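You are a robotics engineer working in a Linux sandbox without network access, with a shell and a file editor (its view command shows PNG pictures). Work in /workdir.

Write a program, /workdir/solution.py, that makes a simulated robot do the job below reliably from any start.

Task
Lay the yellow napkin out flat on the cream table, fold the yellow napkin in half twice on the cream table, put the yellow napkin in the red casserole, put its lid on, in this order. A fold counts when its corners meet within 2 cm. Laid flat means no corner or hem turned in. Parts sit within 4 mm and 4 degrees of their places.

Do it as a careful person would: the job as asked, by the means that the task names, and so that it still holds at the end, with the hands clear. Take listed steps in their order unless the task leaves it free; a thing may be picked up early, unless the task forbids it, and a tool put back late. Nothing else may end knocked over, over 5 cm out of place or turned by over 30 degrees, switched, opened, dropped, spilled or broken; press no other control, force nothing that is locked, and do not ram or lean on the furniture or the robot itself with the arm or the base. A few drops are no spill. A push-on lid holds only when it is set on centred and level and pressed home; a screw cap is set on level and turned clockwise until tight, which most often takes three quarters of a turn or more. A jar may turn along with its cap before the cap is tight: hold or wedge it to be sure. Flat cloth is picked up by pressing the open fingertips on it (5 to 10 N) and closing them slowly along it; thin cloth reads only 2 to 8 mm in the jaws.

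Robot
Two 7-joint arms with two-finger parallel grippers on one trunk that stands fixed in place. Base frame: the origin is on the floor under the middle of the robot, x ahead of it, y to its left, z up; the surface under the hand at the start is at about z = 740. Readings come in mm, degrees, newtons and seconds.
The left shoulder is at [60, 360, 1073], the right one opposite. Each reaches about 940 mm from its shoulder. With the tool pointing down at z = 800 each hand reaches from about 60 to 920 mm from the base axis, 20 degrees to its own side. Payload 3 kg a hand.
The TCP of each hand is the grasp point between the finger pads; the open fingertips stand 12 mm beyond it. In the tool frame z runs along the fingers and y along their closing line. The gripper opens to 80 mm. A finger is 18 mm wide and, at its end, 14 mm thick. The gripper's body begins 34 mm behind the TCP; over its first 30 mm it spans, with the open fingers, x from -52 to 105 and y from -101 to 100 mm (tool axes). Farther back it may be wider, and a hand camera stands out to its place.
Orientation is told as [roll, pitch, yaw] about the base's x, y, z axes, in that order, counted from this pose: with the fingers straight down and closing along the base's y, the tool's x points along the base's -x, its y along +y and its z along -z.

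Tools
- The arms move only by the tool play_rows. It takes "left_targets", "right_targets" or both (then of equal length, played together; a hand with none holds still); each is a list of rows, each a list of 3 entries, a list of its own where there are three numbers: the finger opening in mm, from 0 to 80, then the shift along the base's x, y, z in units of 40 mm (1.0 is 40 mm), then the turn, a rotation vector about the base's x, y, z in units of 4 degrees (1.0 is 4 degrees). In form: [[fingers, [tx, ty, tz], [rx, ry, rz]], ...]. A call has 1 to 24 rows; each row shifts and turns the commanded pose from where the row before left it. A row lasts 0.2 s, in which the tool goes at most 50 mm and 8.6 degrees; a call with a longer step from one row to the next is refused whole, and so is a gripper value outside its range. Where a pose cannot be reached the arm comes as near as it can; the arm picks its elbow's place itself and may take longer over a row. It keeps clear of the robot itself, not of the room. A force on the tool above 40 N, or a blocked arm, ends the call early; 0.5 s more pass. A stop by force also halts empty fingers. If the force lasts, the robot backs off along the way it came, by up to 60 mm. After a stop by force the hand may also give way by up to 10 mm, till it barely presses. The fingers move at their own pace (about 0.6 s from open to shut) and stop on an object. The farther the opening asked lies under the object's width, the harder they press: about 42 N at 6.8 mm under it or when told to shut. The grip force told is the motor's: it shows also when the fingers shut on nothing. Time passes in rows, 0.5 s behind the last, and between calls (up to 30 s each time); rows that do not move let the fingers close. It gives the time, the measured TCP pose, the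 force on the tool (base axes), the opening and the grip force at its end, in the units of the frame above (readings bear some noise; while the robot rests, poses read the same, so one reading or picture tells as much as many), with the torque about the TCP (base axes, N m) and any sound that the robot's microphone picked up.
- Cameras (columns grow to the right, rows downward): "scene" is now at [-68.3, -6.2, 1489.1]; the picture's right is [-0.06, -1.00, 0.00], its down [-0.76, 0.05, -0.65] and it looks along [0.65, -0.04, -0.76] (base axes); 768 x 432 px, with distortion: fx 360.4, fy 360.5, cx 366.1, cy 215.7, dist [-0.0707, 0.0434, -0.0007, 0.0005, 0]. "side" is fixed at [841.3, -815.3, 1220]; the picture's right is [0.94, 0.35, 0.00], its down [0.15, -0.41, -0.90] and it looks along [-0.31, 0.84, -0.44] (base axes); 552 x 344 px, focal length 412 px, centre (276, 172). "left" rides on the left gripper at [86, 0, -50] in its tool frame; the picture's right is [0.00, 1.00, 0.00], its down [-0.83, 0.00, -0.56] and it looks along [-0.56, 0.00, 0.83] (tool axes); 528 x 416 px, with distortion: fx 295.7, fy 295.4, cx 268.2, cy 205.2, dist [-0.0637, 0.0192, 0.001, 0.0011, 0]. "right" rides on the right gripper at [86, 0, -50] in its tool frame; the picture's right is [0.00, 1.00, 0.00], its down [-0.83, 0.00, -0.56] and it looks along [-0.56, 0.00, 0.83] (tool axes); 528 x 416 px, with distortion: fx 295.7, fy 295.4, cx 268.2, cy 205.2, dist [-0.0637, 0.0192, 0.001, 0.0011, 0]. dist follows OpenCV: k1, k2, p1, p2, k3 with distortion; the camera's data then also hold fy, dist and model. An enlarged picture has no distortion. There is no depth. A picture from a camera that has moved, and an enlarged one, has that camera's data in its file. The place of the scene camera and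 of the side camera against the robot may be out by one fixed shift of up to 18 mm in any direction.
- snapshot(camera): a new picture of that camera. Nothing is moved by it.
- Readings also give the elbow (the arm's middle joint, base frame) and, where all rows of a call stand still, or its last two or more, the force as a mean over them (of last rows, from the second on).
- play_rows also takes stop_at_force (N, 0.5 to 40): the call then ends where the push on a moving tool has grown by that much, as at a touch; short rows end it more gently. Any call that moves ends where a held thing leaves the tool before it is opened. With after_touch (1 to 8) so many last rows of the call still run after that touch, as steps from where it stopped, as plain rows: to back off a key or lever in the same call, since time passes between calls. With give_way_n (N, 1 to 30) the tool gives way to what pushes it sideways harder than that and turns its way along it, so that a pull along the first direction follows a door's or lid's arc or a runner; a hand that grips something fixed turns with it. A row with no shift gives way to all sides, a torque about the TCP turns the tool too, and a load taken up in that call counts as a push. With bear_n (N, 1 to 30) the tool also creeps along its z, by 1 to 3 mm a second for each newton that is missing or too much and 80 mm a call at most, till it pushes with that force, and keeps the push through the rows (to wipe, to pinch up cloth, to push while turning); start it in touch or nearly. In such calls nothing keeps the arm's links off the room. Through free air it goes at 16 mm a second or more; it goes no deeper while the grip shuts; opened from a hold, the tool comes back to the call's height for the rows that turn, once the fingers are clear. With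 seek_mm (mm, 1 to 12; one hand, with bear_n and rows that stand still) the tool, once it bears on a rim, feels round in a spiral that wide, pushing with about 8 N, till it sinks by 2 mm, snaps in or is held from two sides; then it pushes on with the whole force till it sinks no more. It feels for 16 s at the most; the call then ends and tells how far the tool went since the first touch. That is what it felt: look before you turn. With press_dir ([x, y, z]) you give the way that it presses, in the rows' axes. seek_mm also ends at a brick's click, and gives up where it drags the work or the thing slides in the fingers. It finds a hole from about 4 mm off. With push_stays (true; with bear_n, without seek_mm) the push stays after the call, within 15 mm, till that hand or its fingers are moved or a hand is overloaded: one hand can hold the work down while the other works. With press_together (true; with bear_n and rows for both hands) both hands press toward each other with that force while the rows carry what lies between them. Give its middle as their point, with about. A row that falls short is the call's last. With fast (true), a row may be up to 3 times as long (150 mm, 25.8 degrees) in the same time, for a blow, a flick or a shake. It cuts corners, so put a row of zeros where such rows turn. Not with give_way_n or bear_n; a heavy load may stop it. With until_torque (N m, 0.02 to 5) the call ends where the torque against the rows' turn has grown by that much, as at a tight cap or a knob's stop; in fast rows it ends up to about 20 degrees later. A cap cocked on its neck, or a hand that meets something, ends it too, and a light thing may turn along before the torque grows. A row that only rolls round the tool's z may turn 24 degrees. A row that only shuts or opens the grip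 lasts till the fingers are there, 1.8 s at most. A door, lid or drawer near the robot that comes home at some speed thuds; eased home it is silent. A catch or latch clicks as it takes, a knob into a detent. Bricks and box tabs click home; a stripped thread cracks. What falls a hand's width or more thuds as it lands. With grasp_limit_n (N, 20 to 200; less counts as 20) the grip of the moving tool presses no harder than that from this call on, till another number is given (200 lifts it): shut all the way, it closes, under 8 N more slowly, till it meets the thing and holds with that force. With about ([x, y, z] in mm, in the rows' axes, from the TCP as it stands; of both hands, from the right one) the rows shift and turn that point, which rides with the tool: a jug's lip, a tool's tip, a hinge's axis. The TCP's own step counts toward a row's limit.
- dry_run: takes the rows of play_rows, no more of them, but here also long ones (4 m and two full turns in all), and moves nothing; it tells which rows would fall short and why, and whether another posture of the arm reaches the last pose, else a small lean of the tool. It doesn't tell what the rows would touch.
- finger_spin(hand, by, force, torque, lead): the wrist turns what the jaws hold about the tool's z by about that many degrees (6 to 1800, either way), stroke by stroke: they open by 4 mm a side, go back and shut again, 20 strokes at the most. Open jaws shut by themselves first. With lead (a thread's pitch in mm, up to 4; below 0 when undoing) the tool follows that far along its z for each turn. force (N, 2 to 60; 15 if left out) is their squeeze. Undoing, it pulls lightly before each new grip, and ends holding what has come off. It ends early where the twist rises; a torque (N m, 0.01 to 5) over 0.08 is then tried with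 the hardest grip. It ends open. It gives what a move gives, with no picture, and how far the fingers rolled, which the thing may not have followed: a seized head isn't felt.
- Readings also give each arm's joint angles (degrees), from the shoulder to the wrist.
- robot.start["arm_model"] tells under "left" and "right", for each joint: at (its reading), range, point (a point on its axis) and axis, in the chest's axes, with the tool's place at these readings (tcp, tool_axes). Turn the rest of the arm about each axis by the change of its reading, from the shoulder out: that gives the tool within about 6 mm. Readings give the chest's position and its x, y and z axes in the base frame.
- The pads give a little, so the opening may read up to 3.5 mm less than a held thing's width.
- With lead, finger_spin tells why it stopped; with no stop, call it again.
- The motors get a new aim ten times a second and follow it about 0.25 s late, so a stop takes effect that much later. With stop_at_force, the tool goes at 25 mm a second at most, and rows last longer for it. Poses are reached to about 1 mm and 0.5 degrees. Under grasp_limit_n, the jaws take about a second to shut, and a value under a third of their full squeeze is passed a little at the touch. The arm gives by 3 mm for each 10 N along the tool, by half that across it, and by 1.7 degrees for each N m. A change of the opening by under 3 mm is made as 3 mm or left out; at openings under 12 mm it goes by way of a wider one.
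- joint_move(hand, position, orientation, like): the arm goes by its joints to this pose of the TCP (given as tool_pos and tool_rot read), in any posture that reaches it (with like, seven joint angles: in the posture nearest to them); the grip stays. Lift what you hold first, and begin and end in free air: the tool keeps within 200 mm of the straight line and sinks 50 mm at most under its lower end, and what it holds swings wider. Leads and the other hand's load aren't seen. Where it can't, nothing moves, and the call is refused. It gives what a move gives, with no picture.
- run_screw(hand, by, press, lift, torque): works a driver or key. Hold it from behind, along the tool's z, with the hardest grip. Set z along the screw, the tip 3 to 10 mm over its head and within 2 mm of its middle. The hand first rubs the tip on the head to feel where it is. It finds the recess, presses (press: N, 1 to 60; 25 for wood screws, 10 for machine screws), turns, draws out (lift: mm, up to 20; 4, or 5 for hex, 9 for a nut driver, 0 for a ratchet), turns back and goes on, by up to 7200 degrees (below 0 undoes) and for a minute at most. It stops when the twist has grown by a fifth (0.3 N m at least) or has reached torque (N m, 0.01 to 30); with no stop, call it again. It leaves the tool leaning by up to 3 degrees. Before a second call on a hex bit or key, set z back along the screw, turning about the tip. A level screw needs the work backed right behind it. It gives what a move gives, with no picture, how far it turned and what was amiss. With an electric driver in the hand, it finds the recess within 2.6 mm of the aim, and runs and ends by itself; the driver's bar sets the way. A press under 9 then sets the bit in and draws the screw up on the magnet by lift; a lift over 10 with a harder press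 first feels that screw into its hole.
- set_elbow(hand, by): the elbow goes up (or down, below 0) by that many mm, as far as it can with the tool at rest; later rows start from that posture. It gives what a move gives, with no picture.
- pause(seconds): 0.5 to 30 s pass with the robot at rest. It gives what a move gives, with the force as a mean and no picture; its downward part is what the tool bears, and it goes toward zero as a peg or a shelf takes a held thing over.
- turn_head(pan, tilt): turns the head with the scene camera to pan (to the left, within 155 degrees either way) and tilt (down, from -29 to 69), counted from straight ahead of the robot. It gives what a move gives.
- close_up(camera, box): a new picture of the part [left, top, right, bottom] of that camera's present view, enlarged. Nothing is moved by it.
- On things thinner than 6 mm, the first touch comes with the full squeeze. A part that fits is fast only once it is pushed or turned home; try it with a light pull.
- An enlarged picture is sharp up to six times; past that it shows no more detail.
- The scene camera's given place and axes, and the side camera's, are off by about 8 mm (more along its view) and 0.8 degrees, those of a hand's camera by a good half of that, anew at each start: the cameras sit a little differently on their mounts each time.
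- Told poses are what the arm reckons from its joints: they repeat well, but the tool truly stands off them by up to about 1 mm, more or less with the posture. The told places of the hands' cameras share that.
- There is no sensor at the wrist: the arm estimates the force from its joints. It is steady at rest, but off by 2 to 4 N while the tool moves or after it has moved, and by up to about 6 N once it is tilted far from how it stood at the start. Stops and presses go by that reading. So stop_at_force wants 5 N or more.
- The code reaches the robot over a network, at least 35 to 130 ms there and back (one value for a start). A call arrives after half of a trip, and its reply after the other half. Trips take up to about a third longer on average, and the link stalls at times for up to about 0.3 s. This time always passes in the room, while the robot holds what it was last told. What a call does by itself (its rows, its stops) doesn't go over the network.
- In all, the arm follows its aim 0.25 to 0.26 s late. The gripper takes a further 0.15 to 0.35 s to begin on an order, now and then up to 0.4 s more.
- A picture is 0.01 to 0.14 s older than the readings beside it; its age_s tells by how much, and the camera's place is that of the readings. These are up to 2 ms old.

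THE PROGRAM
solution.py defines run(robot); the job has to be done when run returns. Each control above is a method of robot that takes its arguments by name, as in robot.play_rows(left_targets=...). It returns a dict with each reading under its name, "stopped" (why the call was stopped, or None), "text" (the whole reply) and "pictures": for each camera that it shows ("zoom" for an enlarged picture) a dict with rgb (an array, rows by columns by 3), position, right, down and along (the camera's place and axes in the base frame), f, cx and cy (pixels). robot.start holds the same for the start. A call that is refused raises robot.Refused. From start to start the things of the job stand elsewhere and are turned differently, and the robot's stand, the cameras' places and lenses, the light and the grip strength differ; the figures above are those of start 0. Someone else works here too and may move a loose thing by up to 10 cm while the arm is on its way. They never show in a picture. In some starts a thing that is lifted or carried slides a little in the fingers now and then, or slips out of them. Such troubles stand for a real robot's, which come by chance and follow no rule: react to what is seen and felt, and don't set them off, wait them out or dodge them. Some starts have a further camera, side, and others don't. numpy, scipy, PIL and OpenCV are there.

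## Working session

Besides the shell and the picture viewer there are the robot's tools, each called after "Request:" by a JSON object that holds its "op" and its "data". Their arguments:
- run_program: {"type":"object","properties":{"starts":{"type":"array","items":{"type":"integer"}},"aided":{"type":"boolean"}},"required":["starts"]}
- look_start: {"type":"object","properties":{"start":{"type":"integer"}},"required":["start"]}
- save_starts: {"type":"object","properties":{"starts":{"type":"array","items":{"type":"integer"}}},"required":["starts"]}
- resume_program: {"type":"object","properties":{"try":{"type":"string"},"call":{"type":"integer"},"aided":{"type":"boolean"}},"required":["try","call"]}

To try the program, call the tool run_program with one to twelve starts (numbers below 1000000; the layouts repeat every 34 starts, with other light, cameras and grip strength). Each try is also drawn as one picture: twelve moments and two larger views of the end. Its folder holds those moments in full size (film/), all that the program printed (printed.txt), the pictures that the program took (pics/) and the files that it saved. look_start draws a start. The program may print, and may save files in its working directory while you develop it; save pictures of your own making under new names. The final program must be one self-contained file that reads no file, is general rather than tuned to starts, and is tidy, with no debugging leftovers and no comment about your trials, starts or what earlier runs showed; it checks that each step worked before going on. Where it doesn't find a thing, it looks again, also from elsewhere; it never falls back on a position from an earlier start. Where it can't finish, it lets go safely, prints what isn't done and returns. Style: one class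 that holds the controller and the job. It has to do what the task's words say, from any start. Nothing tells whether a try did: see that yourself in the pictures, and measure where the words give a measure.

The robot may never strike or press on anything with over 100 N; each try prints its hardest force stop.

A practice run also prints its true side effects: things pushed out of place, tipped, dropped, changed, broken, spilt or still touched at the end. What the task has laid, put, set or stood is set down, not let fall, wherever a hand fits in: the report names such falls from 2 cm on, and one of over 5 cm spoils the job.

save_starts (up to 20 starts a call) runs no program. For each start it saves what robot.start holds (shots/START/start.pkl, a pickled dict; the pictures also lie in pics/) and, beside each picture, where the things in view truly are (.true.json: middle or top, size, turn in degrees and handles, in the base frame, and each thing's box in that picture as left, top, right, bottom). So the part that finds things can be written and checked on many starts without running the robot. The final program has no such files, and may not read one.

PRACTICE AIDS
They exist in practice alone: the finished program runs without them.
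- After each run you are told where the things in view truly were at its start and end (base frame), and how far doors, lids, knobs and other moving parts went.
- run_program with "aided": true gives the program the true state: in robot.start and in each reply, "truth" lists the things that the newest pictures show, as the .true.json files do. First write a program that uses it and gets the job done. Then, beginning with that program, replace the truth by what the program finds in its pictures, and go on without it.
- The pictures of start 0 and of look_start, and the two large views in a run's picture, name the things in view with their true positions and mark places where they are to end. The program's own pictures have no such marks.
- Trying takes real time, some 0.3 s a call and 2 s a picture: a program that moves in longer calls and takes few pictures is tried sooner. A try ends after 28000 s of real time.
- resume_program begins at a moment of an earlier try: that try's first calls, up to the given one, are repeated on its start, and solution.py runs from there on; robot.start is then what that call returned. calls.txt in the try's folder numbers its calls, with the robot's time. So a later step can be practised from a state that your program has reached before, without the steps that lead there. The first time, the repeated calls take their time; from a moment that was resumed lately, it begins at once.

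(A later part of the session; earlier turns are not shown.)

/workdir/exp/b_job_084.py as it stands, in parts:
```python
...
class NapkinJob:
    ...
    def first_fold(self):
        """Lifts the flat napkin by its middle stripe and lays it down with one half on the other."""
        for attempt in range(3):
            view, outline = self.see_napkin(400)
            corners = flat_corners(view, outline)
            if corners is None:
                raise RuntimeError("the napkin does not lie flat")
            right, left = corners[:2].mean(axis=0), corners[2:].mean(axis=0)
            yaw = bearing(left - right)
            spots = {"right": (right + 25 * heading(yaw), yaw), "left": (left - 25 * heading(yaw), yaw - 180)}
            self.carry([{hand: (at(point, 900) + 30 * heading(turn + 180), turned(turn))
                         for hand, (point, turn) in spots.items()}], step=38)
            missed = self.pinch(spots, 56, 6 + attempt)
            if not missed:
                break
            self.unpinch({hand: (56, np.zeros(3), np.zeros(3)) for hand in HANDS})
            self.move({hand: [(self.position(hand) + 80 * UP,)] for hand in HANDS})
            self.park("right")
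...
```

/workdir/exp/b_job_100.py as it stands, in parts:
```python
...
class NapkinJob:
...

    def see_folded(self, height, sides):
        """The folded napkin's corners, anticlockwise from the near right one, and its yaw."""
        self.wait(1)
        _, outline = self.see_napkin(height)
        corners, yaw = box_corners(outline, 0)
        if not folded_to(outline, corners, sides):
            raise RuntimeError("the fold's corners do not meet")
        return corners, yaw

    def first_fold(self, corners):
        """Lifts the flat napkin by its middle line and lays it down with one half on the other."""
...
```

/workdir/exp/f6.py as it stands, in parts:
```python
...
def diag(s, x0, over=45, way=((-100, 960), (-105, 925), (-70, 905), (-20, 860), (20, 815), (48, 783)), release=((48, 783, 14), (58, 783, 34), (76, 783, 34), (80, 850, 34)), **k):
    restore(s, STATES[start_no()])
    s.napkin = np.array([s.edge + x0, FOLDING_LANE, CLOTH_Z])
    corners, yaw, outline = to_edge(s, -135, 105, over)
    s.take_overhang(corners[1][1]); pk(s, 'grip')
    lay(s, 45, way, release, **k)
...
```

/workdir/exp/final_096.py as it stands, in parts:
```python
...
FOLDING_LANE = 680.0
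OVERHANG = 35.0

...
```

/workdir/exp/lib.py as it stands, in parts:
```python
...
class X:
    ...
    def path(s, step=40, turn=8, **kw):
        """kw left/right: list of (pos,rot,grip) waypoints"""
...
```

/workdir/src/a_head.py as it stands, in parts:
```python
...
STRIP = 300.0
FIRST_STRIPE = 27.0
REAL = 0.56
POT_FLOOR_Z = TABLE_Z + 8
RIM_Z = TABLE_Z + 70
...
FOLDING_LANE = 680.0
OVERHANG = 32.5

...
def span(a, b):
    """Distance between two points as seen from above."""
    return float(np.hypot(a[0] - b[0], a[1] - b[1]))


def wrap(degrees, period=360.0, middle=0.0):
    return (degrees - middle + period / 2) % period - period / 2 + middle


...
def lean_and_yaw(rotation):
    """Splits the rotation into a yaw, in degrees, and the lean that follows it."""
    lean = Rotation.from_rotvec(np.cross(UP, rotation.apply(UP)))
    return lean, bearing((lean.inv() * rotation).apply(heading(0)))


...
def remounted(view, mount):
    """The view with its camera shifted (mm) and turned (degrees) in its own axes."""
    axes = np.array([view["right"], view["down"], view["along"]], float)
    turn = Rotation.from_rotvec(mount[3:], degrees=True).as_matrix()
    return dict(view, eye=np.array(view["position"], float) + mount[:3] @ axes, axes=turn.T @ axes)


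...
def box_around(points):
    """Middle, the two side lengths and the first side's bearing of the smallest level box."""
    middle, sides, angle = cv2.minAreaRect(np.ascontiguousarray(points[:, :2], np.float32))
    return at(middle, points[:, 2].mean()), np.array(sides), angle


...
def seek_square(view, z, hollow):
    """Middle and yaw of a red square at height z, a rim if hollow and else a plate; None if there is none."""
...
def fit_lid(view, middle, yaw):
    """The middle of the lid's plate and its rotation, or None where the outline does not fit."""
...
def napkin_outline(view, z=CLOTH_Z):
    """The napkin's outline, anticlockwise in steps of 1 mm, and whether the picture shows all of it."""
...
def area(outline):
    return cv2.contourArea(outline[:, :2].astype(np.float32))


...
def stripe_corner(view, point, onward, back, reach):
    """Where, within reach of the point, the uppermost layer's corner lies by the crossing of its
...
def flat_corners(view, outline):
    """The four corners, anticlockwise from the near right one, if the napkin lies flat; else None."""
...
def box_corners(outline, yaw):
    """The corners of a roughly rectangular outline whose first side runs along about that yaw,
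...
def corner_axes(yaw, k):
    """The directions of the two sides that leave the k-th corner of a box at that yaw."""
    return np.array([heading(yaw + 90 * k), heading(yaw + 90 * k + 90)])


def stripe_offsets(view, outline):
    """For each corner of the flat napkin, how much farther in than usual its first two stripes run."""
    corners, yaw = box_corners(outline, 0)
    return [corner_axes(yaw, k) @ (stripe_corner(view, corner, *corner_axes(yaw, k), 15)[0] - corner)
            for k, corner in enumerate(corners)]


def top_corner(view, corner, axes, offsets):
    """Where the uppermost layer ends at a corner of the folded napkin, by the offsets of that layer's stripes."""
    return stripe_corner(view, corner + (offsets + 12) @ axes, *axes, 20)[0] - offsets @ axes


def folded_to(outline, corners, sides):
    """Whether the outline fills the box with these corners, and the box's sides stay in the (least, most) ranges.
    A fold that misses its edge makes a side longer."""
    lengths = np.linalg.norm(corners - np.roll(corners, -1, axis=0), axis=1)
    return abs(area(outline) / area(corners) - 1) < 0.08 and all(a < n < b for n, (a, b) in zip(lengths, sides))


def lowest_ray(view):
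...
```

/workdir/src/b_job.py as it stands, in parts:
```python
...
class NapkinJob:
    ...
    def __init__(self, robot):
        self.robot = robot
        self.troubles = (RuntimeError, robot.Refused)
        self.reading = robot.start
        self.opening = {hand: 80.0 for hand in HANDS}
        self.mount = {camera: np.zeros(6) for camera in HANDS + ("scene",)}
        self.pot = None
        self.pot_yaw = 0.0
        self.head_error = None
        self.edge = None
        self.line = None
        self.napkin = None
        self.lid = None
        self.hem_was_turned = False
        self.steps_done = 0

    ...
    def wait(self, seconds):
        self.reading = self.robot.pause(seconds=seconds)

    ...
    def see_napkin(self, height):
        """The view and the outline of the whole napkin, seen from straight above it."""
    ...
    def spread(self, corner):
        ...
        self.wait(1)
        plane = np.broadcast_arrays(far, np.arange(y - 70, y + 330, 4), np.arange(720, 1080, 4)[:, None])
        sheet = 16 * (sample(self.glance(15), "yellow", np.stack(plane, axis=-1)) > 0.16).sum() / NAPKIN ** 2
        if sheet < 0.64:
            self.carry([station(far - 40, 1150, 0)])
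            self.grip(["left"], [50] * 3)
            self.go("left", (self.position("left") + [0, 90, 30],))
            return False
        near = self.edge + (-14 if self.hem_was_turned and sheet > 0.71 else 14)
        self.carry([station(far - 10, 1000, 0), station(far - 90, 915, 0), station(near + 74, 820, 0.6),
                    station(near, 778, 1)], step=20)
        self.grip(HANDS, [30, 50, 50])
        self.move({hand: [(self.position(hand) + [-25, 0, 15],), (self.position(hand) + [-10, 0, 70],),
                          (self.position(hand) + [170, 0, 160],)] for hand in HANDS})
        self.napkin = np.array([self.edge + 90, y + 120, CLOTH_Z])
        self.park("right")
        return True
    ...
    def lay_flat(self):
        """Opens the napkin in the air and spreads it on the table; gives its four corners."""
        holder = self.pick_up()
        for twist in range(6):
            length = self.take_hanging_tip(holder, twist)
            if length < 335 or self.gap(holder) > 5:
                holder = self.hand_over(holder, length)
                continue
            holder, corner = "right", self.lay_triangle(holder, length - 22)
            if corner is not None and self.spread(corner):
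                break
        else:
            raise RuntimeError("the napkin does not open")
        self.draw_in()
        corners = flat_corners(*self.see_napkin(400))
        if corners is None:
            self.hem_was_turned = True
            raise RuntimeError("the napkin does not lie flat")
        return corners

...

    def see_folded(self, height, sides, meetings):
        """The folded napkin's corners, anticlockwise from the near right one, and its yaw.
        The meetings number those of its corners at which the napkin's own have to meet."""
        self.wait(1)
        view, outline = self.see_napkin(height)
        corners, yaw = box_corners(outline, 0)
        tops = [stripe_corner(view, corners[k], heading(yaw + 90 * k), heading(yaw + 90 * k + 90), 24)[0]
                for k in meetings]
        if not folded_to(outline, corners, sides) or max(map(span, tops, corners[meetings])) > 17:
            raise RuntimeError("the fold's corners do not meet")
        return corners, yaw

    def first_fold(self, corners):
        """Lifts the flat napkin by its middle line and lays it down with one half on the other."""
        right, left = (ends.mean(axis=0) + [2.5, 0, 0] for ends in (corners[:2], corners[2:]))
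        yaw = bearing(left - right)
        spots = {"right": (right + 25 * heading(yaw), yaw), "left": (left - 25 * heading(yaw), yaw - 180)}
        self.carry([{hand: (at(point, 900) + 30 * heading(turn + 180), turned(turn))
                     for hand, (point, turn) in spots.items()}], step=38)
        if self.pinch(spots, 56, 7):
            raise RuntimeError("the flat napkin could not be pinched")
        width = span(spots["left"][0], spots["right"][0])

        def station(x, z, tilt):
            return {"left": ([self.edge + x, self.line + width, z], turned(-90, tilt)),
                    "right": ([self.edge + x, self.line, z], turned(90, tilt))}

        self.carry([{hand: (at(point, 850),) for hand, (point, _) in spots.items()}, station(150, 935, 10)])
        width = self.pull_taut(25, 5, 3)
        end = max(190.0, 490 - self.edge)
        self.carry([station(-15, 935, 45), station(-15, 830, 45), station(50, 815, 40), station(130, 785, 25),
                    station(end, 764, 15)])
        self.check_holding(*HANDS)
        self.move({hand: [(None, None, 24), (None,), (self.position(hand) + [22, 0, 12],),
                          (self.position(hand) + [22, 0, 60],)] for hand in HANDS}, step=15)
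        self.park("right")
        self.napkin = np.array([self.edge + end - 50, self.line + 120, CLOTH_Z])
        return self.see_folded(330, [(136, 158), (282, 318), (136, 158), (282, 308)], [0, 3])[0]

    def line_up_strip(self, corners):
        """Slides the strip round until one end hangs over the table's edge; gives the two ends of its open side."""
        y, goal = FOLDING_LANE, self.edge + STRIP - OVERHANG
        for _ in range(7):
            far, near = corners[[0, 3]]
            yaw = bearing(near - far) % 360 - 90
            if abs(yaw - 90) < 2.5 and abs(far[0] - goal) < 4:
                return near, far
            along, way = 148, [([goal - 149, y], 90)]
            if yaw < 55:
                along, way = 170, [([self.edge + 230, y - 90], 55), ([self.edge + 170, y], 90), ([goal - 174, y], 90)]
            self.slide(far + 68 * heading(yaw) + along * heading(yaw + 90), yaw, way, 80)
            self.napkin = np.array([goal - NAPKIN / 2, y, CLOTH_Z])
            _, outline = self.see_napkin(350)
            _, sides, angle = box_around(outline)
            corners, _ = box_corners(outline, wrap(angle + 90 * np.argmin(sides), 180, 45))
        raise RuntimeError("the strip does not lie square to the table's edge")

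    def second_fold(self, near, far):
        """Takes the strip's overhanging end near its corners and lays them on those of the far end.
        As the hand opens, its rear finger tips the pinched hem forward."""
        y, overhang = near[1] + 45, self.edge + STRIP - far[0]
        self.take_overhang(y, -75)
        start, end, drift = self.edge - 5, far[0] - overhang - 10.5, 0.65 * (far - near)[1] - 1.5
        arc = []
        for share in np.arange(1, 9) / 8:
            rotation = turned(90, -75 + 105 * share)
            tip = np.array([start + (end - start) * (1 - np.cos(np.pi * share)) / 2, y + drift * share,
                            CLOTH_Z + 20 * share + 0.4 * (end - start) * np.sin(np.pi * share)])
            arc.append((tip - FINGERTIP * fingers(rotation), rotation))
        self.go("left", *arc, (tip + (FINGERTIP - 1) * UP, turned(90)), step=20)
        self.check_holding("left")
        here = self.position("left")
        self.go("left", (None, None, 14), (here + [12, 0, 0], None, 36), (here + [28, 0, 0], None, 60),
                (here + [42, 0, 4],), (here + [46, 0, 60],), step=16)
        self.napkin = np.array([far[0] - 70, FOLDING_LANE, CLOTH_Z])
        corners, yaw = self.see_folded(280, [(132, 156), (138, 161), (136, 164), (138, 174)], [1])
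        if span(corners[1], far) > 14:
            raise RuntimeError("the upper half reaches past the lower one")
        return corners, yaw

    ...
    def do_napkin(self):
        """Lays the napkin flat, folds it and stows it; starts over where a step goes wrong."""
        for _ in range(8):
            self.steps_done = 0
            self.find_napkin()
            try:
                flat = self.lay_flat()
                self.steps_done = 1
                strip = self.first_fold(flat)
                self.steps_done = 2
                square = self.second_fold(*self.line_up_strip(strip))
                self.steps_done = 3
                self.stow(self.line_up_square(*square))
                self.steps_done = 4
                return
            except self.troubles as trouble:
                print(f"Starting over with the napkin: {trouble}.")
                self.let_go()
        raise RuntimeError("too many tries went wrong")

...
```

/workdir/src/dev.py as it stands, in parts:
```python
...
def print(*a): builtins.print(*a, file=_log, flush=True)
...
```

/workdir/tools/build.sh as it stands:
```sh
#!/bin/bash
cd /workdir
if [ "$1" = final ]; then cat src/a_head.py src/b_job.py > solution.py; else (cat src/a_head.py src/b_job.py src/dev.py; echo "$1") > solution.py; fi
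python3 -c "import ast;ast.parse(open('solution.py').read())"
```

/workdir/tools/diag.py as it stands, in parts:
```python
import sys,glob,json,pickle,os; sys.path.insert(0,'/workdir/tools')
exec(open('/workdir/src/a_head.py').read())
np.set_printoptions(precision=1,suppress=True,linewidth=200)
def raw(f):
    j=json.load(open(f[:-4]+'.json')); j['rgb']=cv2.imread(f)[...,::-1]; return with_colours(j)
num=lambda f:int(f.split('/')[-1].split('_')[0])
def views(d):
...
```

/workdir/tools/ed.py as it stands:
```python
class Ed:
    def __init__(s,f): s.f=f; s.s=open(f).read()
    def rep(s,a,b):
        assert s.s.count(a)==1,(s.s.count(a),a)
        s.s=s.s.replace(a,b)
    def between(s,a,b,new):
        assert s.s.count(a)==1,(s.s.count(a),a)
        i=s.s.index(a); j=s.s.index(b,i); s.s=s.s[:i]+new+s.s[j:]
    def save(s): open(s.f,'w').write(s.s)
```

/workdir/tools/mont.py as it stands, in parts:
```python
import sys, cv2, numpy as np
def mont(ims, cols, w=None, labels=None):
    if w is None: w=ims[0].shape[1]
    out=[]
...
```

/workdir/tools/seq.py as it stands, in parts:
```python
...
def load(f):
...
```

View /workdir/view/m0.png

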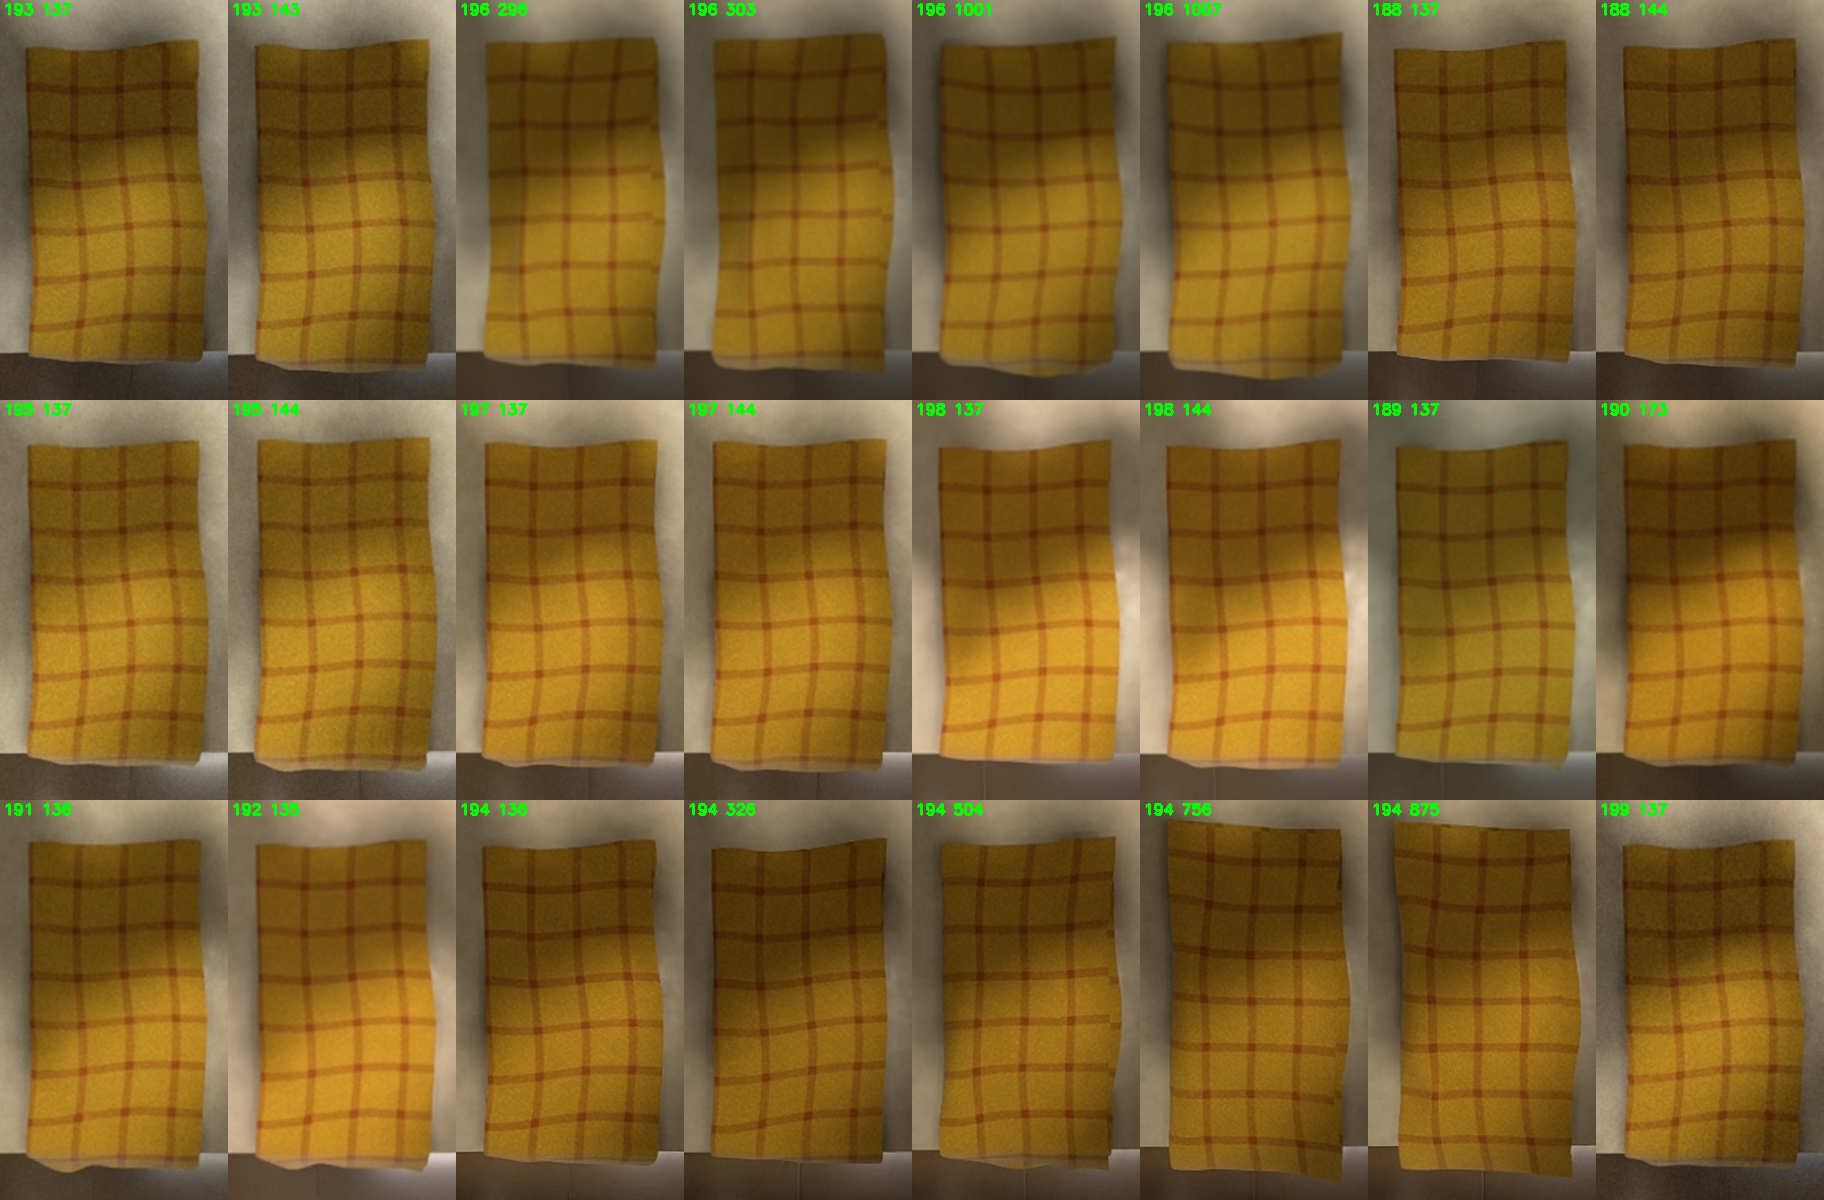

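```bash
cd /workdir; python3 - <<'E'
import sys; sys.path.insert(0,'tools')
from ed import Ed
e=Ed('src/a_head.py')
e.rep("OVERHANG = 32.5","OVERHANG = 35.0")
e.rep("FIRST_STRIPE = 27.0\n","FIRST_STRIPE = 27.0\nSTRIPE_PITCH = 40.0\n")
e.between("def top_corner(","def folded_to(",'''def top_corner(view, corner, axes, offsets):
    """Where the uppermost layer ends at a corner of the folded napkin, by the offsets of that layer's stripes."""
    return stripe_corner(view, corner + (offsets + 12) @ axes, *axes, 20)[0] - offsets @ axes


def lies_smooth(view, top, axes, offsets):
    """Whether the uppermost layer's stripes go on as they should along its hem, away from its corner."""
    expected = top + (offsets + [2 * STRIPE_PITCH, 0]) @ axes
    return span(stripe_corner(view, expected, *axes, 16)[0], expected) < 13.5


''')
e.save()
e=Ed('src/b_job.py')
e.rep("        self.napkin = None\n        self.lid = None\n","        self.napkin = None\n        self.stripes = None\n        self.lid = None\n")
e.rep("(-14 if self.hem_was_turned","(-6 if self.hem_was_turned")
e.rep("""        corners = flat_corners(*self.see_napkin(400))
        if corners is None:
            self.hem_was_turned = True
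            raise RuntimeError("the napkin does not lie flat")
""","""        view, outline = self.see_napkin(400)
        corners = flat_corners(view, outline)
        if corners is None:
            self.hem_was_turned = True
            raise RuntimeError("the napkin does not lie flat")
        self.stripes = stripe_offsets(view, outline)
""")
e.between("    def see_folded(","    def first_fold(",'''    def see_folded(self, height, sides):
        """The view of the folded napkin, its corners, anticlockwise from the near right one, and its yaw."""
        self.wait(1)
        view, outline = self.see_napkin(height)
        corners, yaw = box_corners(outline, 0)
        if not folded_to(outline, corners, sides):
            raise RuntimeError("the fold has come out askew")
        return view, corners, yaw

''')
e.rep("""        return self.see_folded(330, [(136, 158), (282, 318), (136, 158), (282, 308)], [0, 3])[0]
""","""        view, corners, yaw = self.see_folded(330, [(136, 157), (292, 318), (136, 157), (290, 316)])
        for k in (0, 3):
            if span(top_corner(view, corners[k], corner_axes(yaw, k), self.stripes[k]), corners[k]) > 15:
                raise RuntimeError("the first fold's corners do not meet")
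        return corners
""")
e.rep("([goal - 174, y], 90)","([goal - 171, y], 90)")
e.rep("""        corners, yaw = self.see_folded(280, [(132, 156), (138, 161), (136, 164), (138, 174)], [1])
        if span(corners[1], far) > 14:
            raise RuntimeError("the upper half reaches past the lower one")
""","""        view, corners, yaw = self.see_folded(280, [(132, 166), (138, 161), (144, 166), (138, 174)])
        top = top_corner(view, corners[1], corner_axes(yaw, 1), self.stripes[2])
        if max(span(*pair) for pair in combinations((top, corners[1], far), 2)) > 18.5:
            raise RuntimeError("the second fold's corners do not meet")
        if not lies_smooth(view, top, corner_axes(yaw, 1), self.stripes[2]):
            raise RuntimeError("the upper half does not lie smooth")
""")
e.rep("        for _ in range(8):\n            self.steps_done = 0","        for _ in range(20):\n            self.steps_done = 0")
e.save()
E
tools/build.sh final; awk 'length>120{print FILENAME": "FNR": "length}' solution.py; cp solution.py exp/final_140.py
python3 - <<'E'
import sys; sys.path.insert(0,'/workdir/tools')
import os; os.chdir('/workdir')
from diag import *
# dry check of the new checks through the class on saved pictures
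import importlib.util
sp=importlib.util.spec_from_file_location('sol','solution.py'); S=importlib.util.module_from_spec(sp); sp.loader.exec_module(S)
for d in ('runs/139_start193','runs/139_start194','runs/139_start196','runs/139_start188'):
    for n,v,h in views(d):
        if min(abs(h-x) for x in (401,331,281,352))>4: continue
        o,w=S.napkin_outline(v)
        if o is None or area(o)<15000: continue
        if abs(h-401)<4 and S.flat_corners(v,o) is not None: st=S.stripe_offsets(v,o)
        if abs(h-331)<4:
            c,y=S.box_corners(o,0); print(d[-3:],n,'F1',S.folded_to(o,c,[(136, 157), (292, 318), (136, 157), (290, 316)]))
        if abs(h-352)<4:
            _,s,a=box_around(o); far=box_corners(o,wrap(a+90*np.argmin(s),180,45))[0][0]
        if abs(h-281)<4 and area(o)<30000:
            c,y=S.box_corners(o,0); t=S.top_corner(v,c[1],S.corner_axes(y,1),st[2])
            print(d[-3:],n,'F2',S.folded_to(o,c,[(132, 166), (138, 161), (144, 166), (138, 174)]),round(max(span(*p) for p in combinations((t,c[1],far),2))),S.lies_smooth(v,t,S.corner_axes(y,1),st[2]))
E
sed -n '/^15[0-9] /,$p' runs/139_start191/calls.txt | tr '\n' ';' | cut -c1-700; ls runs/139_start191/pics | grep png | tail -8
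```

```text
193 127 F1 True
193 155 F2 False 5 False
194 127 F1 True
194 148 F2 True 23 True
194 317 F1 True
194 337 F2 True 19 True
194 495 F1 True
194 514 F2 True 14 True
194 748 F1 True
194 766 F2 True 12 True
194 867 F1 True
194 885 F2 True 9 True
196 200 F1 True
196 288 F1 True
196 314 F2 False 13 False
196 910 F1 True
196 992 F1 True
196 1017 F2 False 12 False
188 128 F1 True
188 156 F2 True 16 True
150 310.5 s play_rows;151 311.9 s play_rows;152 312.9 s play_rows;153 314.9 s play_rows;154 314.9 s snapshot;155 316.2 s play_rows;156 316.3 s snapshot;157 318.4 s play_rows;158 320.4 s play_rows;159 322.2 s play_rows;160 326.7 s play_rows;161 327.5 s play_rows;162 330.0 s play_rows;163 331.8 s play_rows;164 332.8 s play_rows;165 334.6 s play_rows;166 334.7 s snapshot;167 338.6 s play_rows;168 339.7 s joint_move;
154_left.png
164_scene.png
172_left.png
176_scene.png
178_left.png
185_left.png
188_left.png
199_left.png
```

```bash
cd /workdir; python3 - <<'E'
import sys; sys.path.insert(0,'/workdir/tools')
from diag import *
for s in (191,195,197,188,189):
    d=f'runs/139_start{s}'; fs=sorted([f for f in glob.glob(d+'/pics/*.png') if ('left' in f or 'right' in f) and num(f)>170],key=num); out=[]
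    for f in fs:
        v=remounted(raw(f),np.load(d+'/mount.npy') if 'left' in f else np.zeros(6))
        for z in (755,810):
            sq=seek_square(v,z,False); p=sq and fit_lid(v,*sq)
            if p: out.append(f"{num(f)}:{p[0].round().astype(int).tolist()} tilt {np.degrees(lean_and_yaw(p[1])[0].magnitude()):.0f}"); break
    print(s,*out,sep='  ')
E
```

```text
191  178:[719, 99, 757] tilt 1  185:[783, 82, 756] tilt 0  188:[782, 83, 756] tilt 0  199:[417, 30, 818] tilt 0
195  186:[764, 24, 756] tilt 1  192:[753, 73, 758] tilt 1  194:[753, 74, 757] tilt 1  208:[418, -70, 815] tilt 0
197  185:[784, -71, 749] tilt 1  192:[845, -111, 748] tilt 1  195:[845, -111, 748] tilt 1  209:[845, -110, 748] tilt 1  220:[466, -69, 811] tilt 1
188  179:[658, 17, 752] tilt 7  186:[707, 18, 752] tilt 0  195:[705, 19, 751] tilt 1  198:[706, 19, 757] tilt 0  206:[752, -9, 757] tilt 0  210:[751, -8, 751] tilt 0  221:[749, -8, 751] tilt 0  232:[415, -19, 814] tilt 0
189  179:[796, 154, 757] tilt 1  186:[856, 165, 756] tilt 0  188:[857, 164, 756] tilt 0  203:[858, 164, 756] tilt 0  218:[852, 166, 757] tilt 0  229:[414, 83, 818] tilt 0  239:[417, 80, 818] tilt 0
```

Request:
{"op": "run_program", "data": {"starts": [200,201,202,203,204,205,206,207,208,209,210,211]}}

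```text
start 200: the program ran to its end; ended at 329 s after 158 calls; force stops 0; side effects: none; picture: runs/140_start200/film.png
truly, at the start (base frame, mm): yellow napkin middle [648.0, -277.0, 746.0], its own corners [[575.0, -267.0, 741.0], [466.0, -361.0, 741.0], [655.0, -213.0, 743.0], [848.0, -229.0, 749.0]], 54% lying open; cream table top [647.0, 345.0, 740.0], turned -90.0 degrees; hot box top [415.0, -20.0, 748.0], turned -90.0 degrees; red casserole lid middle [747.0, 2.0, 763.0], turned 171.0 degrees; red casserole middle [415.0, -20.0, 775.0], turned -90.0 degrees
truly, at the end (base frame, mm): yellow napkin middle [416.0, -24.0, 752.0], its own corners [[341.0, -85.0, 749.0], [350.0, -94.0, 750.0], [353.0, -96.0, 750.0], [347.0, -96.0, 751.0]], 27% lying open; cream table top [647.0, 345.0, 740.0], turned -90.0 degrees; hot box top [415.0, -20.0, 748.0], turned -90.0 degrees; red casserole lid middle [417.0, -19.0, 824.0], turned 180.0 degrees
The napkin lies folded in the casserole and the lid is on.

start 201: the program ran to its end; ended at 364 s after 173 calls; force stops 0; side effects: none; picture: runs/140_start201/film.png
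truly, at the start (base frame, mm): yellow napkin middle [675.0, -213.0, 746.0], its own corners [[602.0, -225.0, 741.0], [518.0, -339.0, 743.0], [681.0, -147.0, 747.0], [855.0, -117.0, 749.0]], 54% lying open; cream table top [697.0, 395.0, 740.0], turned -90.0 degrees; hot box top [465.0, 30.0, 748.0], turned -90.0 degrees; red casserole lid middle [755.0, 93.0, 763.0], turned 91.0 degrees; red casserole middle [465.0, 30.0, 775.0], turned -90.0 degrees
truly, at the end (base frame, mm): yellow napkin middle [467.0, 29.0, 752.0], its own corners [[395.0, -32.0, 749.0], [401.0, -41.0, 749.0], [404.0, -43.0, 749.0], [397.0, -44.0, 751.0]], 27% lying open; cream table top [697.0, 395.0, 740.0], turned -90.0 degrees; red casserole lid middle [467.0, 30.0, 824.0], turned 90.0 degrees
The napkin lies folded in the casserole and the lid is on.

start 202: the program ran to its end; ended at 346 s after 168 calls; force stops 0; side effects: none; picture: runs/140_start202/film.png
truly, at the start (base frame, mm): yellow napkin middle [633.0, -212.0, 746.0], its own corners [[555.0, -220.0, 741.0], [467.0, -322.0, 742.0], [641.0, -149.0, 743.0], [818.0, -127.0, 751.0]], 53% lying open; cream table top [647.0, 445.0, 740.0], turned -90.0 degrees; hot box top [415.0, 80.0, 748.0], turned -90.0 degrees; red casserole lid middle [732.0, 89.0, 763.0], turned -136.0 degrees; red casserole middle [415.0, 80.0, 775.0], turned -90.0 degrees
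truly, at the end (base frame, mm): yellow napkin middle [417.0, 76.0, 752.0], its own corners [[343.0, 17.0, 749.0], [353.0, 6.0, 749.0], [357.0, 2.0, 750.0], [349.0, 2.0, 750.0]], 27% lying open; cream table top [647.0, 445.0, 740.0], turned -90.0 degrees; red casserole lid middle [415.0, 77.0, 824.0], turned 178.0 degrees
Trying the lid again: the knob is not in the fingers
The napkin lies folded in the casserole and the lid is on.

start 203: the program ran to its end; ended at 350 s after 172 calls; force stops 0; side effects: none; picture: runs/140_start203/film.png
truly, at the start (base frame, mm): yellow napkin middle [668.0, -290.0, 746.0], its own corners [[597.0, -300.0, 741.0], [506.0, -407.0, 742.0], [671.0, -223.0, 749.0], [853.0, -204.0, 746.0]], 53% lying open; cream table top [647.0, 345.0, 740.0], turned -90.0 degrees; hot box top [415.0, -20.0, 748.0], turned -90.0 degrees; red casserole lid middle [738.0, 7.0, 763.0], turned -97.0 degrees; red casserole middle [415.0, -20.0, 775.0], turned -90.0 degrees
truly, at the end (base frame, mm): yellow napkin middle [416.0, -23.0, 752.0], its own corners [[342.0, -84.0, 749.0], [349.0, -91.0, 749.0], [357.0, -96.0, 750.0], [349.0, -95.0, 759.0]], 27% lying open; cream table top [647.0, 345.0, 740.0], turned -90.0 degrees; hot box top [415.0, -20.0, 748.0], turned -90.0 degrees; red casserole lid middle [417.0, -21.0, 824.0], turned -90.0 degrees
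The napkin lies folded in the casserole and the lid is on.

start 204: the program ran to its end; ended at 345 s after 160 calls; force stops 0; side effects: none; picture: runs/140_start204/film.png
truly, at the start (base frame, mm): yellow napkin middle [601.0, -295.0, 746.0], its own corners [[530.0, -297.0, 741.0], [428.0, -397.0, 742.0], [607.0, -229.0, 748.0], [794.0, -227.0, 749.0]], 53% lying open; cream table top [647.0, 345.0, 740.0], turned -90.0 degrees; hot box top [415.0, -20.0, 748.0], turned -90.0 degrees; red casserole lid middle [736.0, 67.0, 763.0], turned 24.0 degrees; red casserole middle [415.0, -20.0, 775.0], turned -90.0 degrees
truly, at the end (base frame, mm): yellow napkin middle [415.0, -25.0, 752.0], its own corners [[341.0, -91.0, 749.0], [351.0, -96.0, 749.0], [356.0, -98.0, 750.0], [348.0, -98.0, 752.0]], 27% lying open; cream table top [647.0, 345.0, 740.0], turned -90.0 degrees; hot box top [415.0, -20.0, 748.0], turned -90.0 degrees; red casserole lid middle [415.0, -20.0, 824.0], turned 0.0 degrees
The napkin lies folded in the casserole and the lid is on.

start 205: the program ran to its end; ended at 326 s after 158 calls; force stops 0; side effects: none; picture: runs/140_start205/film.png
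truly, at the start (base frame, mm): yellow napkin middle [671.0, -247.0, 746.0], its own corners [[598.0, -236.0, 741.0], [480.0, -309.0, 743.0], [695.0, -186.0, 748.0], [874.0, -220.0, 750.0]], 53% lying open; cream table top [697.0, 395.0, 740.0], turned -90.0 degrees; hot box top [465.0, 30.0, 748.0], turned -90.0 degrees; red casserole lid middle [775.0, 61.0, 763.0], turned 111.0 degrees; red casserole middle [465.0, 30.0, 775.0], turned -90.0 degrees
truly, at the end (base frame, mm): yellow napkin middle [469.0, 30.0, 754.0], its own corners [[399.0, -34.0, 749.0], [409.0, -38.0, 749.0], [408.0, -45.0, 750.0], [402.0, -47.0, 751.0]], 28% lying open; cream table top [697.0, 395.0, 740.0], turned -90.0 degrees; red casserole lid middle [465.0, 30.0, 824.0], turned 90.0 degrees
The napkin lies folded in the casserole and the lid is on.

start 206: the program ran to its end; ended at 342 s after 169 calls; force stops 0; side effects: none; picture: runs/140_start206/film.png
truly, at the start (base frame, mm): yellow napkin middle [682.0, -289.0, 746.0], its own corners [[610.0, -296.0, 741.0], [518.0, -404.0, 743.0], [688.0, -223.0, 748.0], [869.0, -205.0, 749.0]], 54% lying open; cream table top [647.0, 345.0, 740.0], turned -90.0 degrees; hot box top [415.0, -20.0, 748.0], turned -90.0 degrees; red casserole lid middle [730.0, 27.0, 763.0], turned 17.0 degrees; red casserole middle [415.0, -20.0, 775.0], turned -90.0 degrees
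truly, at the end (base frame, mm): yellow napkin middle [415.0, -25.0, 752.0], its own corners [[341.0, -91.0, 749.0], [347.0, -95.0, 749.0], [354.0, -95.0, 751.0], [347.0, -96.0, 753.0]], 27% lying open; cream table top [647.0, 345.0, 740.0], turned -90.0 degrees; red casserole lid middle [416.0, -20.0, 824.0], turned 0.0 degrees
Trying the lid again: the knob is not in the fingers
The napkin lies folded in the casserole and the lid is on.

start 207: the program ran to its end; ended at 351 s after 167 calls; force stops 0; side effects: none; picture: runs/140_start207/film.png
truly, at the start (base frame, mm): yellow napkin middle [592.0, -320.0, 746.0], its own corners [[512.0, -321.0, 741.0], [416.0, -415.0, 743.0], [607.0, -256.0, 753.0], [785.0, -259.0, 754.0]], 53% lying open; cream table top [647.0, 295.0, 740.0], turned -90.0 degrees; hot box top [415.0, -70.0, 748.0], turned -90.0 degrees; red casserole lid middle [771.0, -47.0, 763.0], turned 113.0 degrees; red casserole middle [415.0, -70.0, 775.0], turned -90.0 degrees
truly, at the end (base frame, mm): yellow napkin middle [418.0, -68.0, 752.0], its own corners [[347.0, -131.0, 749.0], [355.0, -136.0, 749.0], [353.0, -144.0, 749.0], [348.0, -145.0, 754.0]], 28% lying open; cream table top [647.0, 295.0, 740.0], turned -90.0 degrees; hot box top [415.0, -70.0, 748.0], turned -90.0 degrees; red casserole lid middle [416.0, -71.0, 824.0], turned 89.0 degrees
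Trying the lid again: the knob is not in the fingers
The napkin lies folded in the casserole and the lid is on.

start 208: the program ran to its end; ended at 5177 s after 2538 calls; force stops 2, the hardest at 40 N; side effects: none; picture: runs/140_start208/film.png
truly, at the start (base frame, mm): yellow napkin middle [685.0, -290.0, 745.0], its own corners [[603.0, -281.0, 741.0], [506.0, -380.0, 743.0], [699.0, -228.0, 743.0], [880.0, -235.0, 755.0]], 53% lying open; cream table top [647.0, 345.0, 740.0], turned -90.0 degrees; hot box top [415.0, -20.0, 748.0], turned -90.0 degrees; red casserole lid middle [742.0, 46.0, 763.0], turned -30.0 degrees; red casserole middle [415.0, -20.0, 775.0], turned -90.0 degrees
truly, at the end (base frame, mm): yellow napkin middle [381.0, 461.0, 745.0], its own corners [[323.0, 270.0, 741.0], [476.0, 454.0, 754.0], [305.0, 662.0, 761.0], [481.0, 475.0, 741.0]], 50% lying open; cream table top [647.0, 345.0, 740.0], turned -90.0 degrees; hot box top [415.0, -20.0, 748.0], turned -90.0 degrees; red casserole lid middle [742.0, 46.0, 763.0], turned -30.0 degrees
Starting over with the napkin: the second fold's corners do not meet.
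Starting over with the napkin: the fold has come out askew.
Starting over with the napkin: the napkin does not lie flat.
Starting over with the napkin: the napkin does not lie flat.
Starting over with the napkin: stopped in row 7 (right hand): the force on the tool passed its limit at 40 N (the readings are from after the stop); the commanded pose is now the measured one.
Starting over with the napkin: the upper half does not lie smooth.
Starting over with the napkin: the napkin does not lie flat.
Starting over with the napkin: the napkin is not inside the casserole.
Starting over with the napkin: the napkin does not lie flat.
Starting over with the napkin: the napkin does not open.
Starting over with the napkin: the napkin does not open.
Starting over with the napkin: the napkin does not open.
Starting over with the napkin: the napkin does not lie flat.
Starting over with the napkin: the fold has come out askew.
Starting over with the napkin: the fold has come out askew.
Starting over with the napkin: the napkin does not lie flat.
Starting over with the napkin: the napkin does not lie flat.
Starting over with the napkin: the fold has come out askew.
Starting over with the napkin: the napkin does not open.
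Starting over with the napkin: the napkin does not open.
Stopped, as too many tries went wrong. Not done: laying the napkin flat, the first fold, the second fold, putting it in the casserole, the lid.

start 209: the program ran to its end; ended at 5758 s after 2851 calls; force stops 0; side effects: none; picture: runs/140_start209/film.png
truly, at the start (base frame, mm): yellow napkin middle [658.0, -383.0, 745.0], its own corners [[579.0, -384.0, 741.0], [490.0, -491.0, 742.0], [665.0, -319.0, 743.0], [848.0, -306.0, 751.0]], 54% lying open; cream table top [647.0, 245.0, 740.0], turned -90.0 degrees; hot box top [415.0, -120.0, 748.0], turned -90.0 degrees; red casserole lid middle [789.0, -56.0, 763.0], turned 97.0 degrees; red casserole middle [415.0, -120.0, 775.0], turned -90.0 degrees
truly, at the end (base frame, mm): yellow napkin middle [387.0, 428.0, 744.0], its own corners [[307.0, 640.0, 746.0], [496.0, 453.0, 768.0], [343.0, 244.0, 757.0], [501.0, 420.0, 753.0]], 52% lying open; cream table top [647.0, 245.0, 740.0], turned -90.0 degrees; hot box top [415.0, -120.0, 748.0], turned -90.0 degrees; red casserole lid middle [789.0, -56.0, 763.0], turned 97.0 degrees
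Starting over with the napkin: the second fold's corners do not meet.
Starting over with the napkin: the napkin does not open.
Starting over with the napkin: the fold has come out askew.
Starting over with the napkin: the napkin does not lie flat.
Starting over with the napkin: the fold has come out askew.
Starting over with the napkin: the napkin does not open.
Starting over with the napkin: the napkin does not open.
Starting over with the napkin: the napkin does not lie flat.
Starting over with the napkin: the napkin does not open.
Starting over with the napkin: the napkin does not open.
Starting over with the napkin: the napkin does not lie flat.
Starting over with the napkin: the hanging napkin's tip could not be taken.
Starting over with the napkin: the napkin does not open.
Starting over with the napkin: the napkin does not lie flat.
Starting over with the napkin: the napkin does not lie flat.
Starting over with the napkin: the napkin does not lie flat.
Starting over with the napkin: the napkin does not open.
Starting over with the napkin: the napkin does not open.
Starting over with the napkin: the napkin does not open.
Starting over with the napkin: the napkin does not open.
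Stopped, as too many tries went wrong. Not done: laying the napkin flat, the first fold, the second fold, putting it in the casserole, the lid.

start 210: the program ran to its end; ended at 353 s after 160 calls; force stops 0; side effects: none; picture: runs/140_start210/film.png
truly, at the start (base frame, mm): yellow napkin middle [674.0, -275.0, 746.0], its own corners [[599.0, -276.0, 741.0], [495.0, -367.0, 745.0], [691.0, -210.0, 753.0], [870.0, -220.0, 750.0]], 51% lying open; cream table top [647.0, 345.0, 740.0], turned -90.0 degrees; hot box top [415.0, -20.0, 748.0], turned -90.0 degrees; red casserole lid middle [753.0, 4.0, 763.0], turned -112.0 degrees; red casserole middle [415.0, -20.0, 775.0], turned -90.0 degrees
truly, at the end (base frame, mm): yellow napkin middle [411.0, -21.0, 752.0], its own corners [[338.0, -84.0, 749.0], [343.0, -92.0, 749.0], [346.0, -92.0, 750.0], [340.0, -93.0, 751.0]], 27% lying open; cream table top [647.0, 345.0, 740.0], turned -90.0 degrees; red casserole lid middle [416.0, -20.0, 824.0], turned -90.0 degrees
The napkin lies folded in the casserole and the lid is on.

start 211: the program ran to its end; ended at 350 s after 158 calls; force stops 0; side effects: none; picture: runs/140_start211/film.png
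truly, at the start (base frame, mm): yellow napkin middle [650.0, -396.0, 746.0], its own corners [[585.0, -403.0, 741.0], [476.0, -499.0, 741.0], [655.0, -334.0, 742.0], [842.0, -322.0, 748.0]], 56% lying open; cream table top [648.0, 245.0, 740.0], turned -90.0 degrees; hot box top [415.0, -120.0, 748.0], turned -90.0 degrees; red casserole lid middle [786.0, -95.0, 763.0], turned 161.0 degrees; red casserole middle [415.0, -120.0, 775.0], turned -90.0 degrees
truly, at the end (base frame, mm): yellow napkin middle [417.0, -122.0, 752.0], its own corners [[345.0, -186.0, 749.0], [352.0, -191.0, 750.0], [357.0, -196.0, 750.0], [345.0, -192.0, 754.0]], 27% lying open; cream table top [648.0, 245.0, 740.0], turned -90.0 degrees; hot box top [415.0, -120.0, 748.0], turned -90.0 degrees; red casserole lid middle [417.0, -119.0, 824.0], turned -180.0 degrees
The napkin lies folded in the casserole and the lid is on.
```

```bash
cd /workdir; sed -i "s/    for f in fs:\n        v=remounted/XX/" tools/diag.py; python3 - <<'E'
s=open('/workdir/tools/diag.py').read()
s=s.replace("    for f in fs:\n        v=remounted(raw(f),m)","    for f in [f for f in fs if 100<num(f)<200]:\n        v=remounted(raw(f),m)")
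open('/workdir/tools/diag.py','w').write(s)
E
timeout 60 python3 tools/diag3.py runs/140_* | cut -c1-190
```

```text
140_start200 107 flat True 0.84 F1 [149 305 147 303] [7, 2] F2 [152 154 153 153] 0.94 box 16 far 13 [-13.  -3.] bf 4 left [ 8. -1.] 0.84
140_start201 107 flat True 0.92 F1 [146 307 149 299] [4, 1] F2 [146 154 155 154] 0.97 box 7 far 12 [-9. -8.] bf 7 left [ 6. -1.] 0.88
140_start202 108 flat True 0.87 F1 [147 304 147 302] [7, 2] F2 [149 154 153 153] 0.96 box 14 far 16 [-14.  -7.] bf 7 left [ 8. -1.] 0.83
140_start203 106 flat True 0.93 F1 [145 305 142 306] [7, 13] F2 [149 155 152 152] 0.95 box 14 far 16 [-15.  -6.] bf 8 left [ 9. -2.] 0.87
140_start204 107 flat True 0.92 F1 [149 305 146 301] [8, 3] F2 [152 154 153 152] 0.95 box 14 far 13 [-12.  -3.] bf 3 left [ 8. -1.] 0.85
140_start205 105 flat True 0.92 F1 [148 305 147 301] [6, 2] F2 [147 153 154 157] 0.98 box 7 far 15 [-11.  -9.] bf 9 left [ 8. -2.] 0.87
140_start206 107 flat True 0.91 F1 [147 306 148 301] [5, 2] F2 [150 152 151 153] 0.96 box 12 far 12 [-12.  -2.] bf 1 left [ 8. -2.] 0.83
140_start207 107 flat True 0.93 F1 [147 305 148 300] [5, 2] F2 [146 154 158 156] 0.99 box 7 far 17 [-11. -13.] bf 13 left [10. -2.] 0.85
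140_start208 107 flat True 0.93 F1 [149 302 148 302] [7, 2] F2 [154 153 149 152] 0.95 box 19 far 22 [-20.  -7.] bf 6 left [ 8. -2.] 0.84
140_start209 108 flat True 0.94 F1 [147 303 149 300] [4, 3] F2 [155 152 150 153] 0.96 box 21 far 22 [-20.  -8.] bf 6 left [ 8. -1.] 0.83
140_start210 107 flat True 0.84 F1 [148 304 146 298] [5, 1] F2 [146 157 157 155] 0.96 box 8 far 13 [-11.  -8.] bf 10 left [ 7. -2.] 0.88
140_start211 108 flat True 0.90 F1 [149 306 148 301] [7, 2] F2 [148 154 156 154] 0.96 box 11 far 15 [-13.  -6.] bf 6 left [ 7. -1.] 0.85
```

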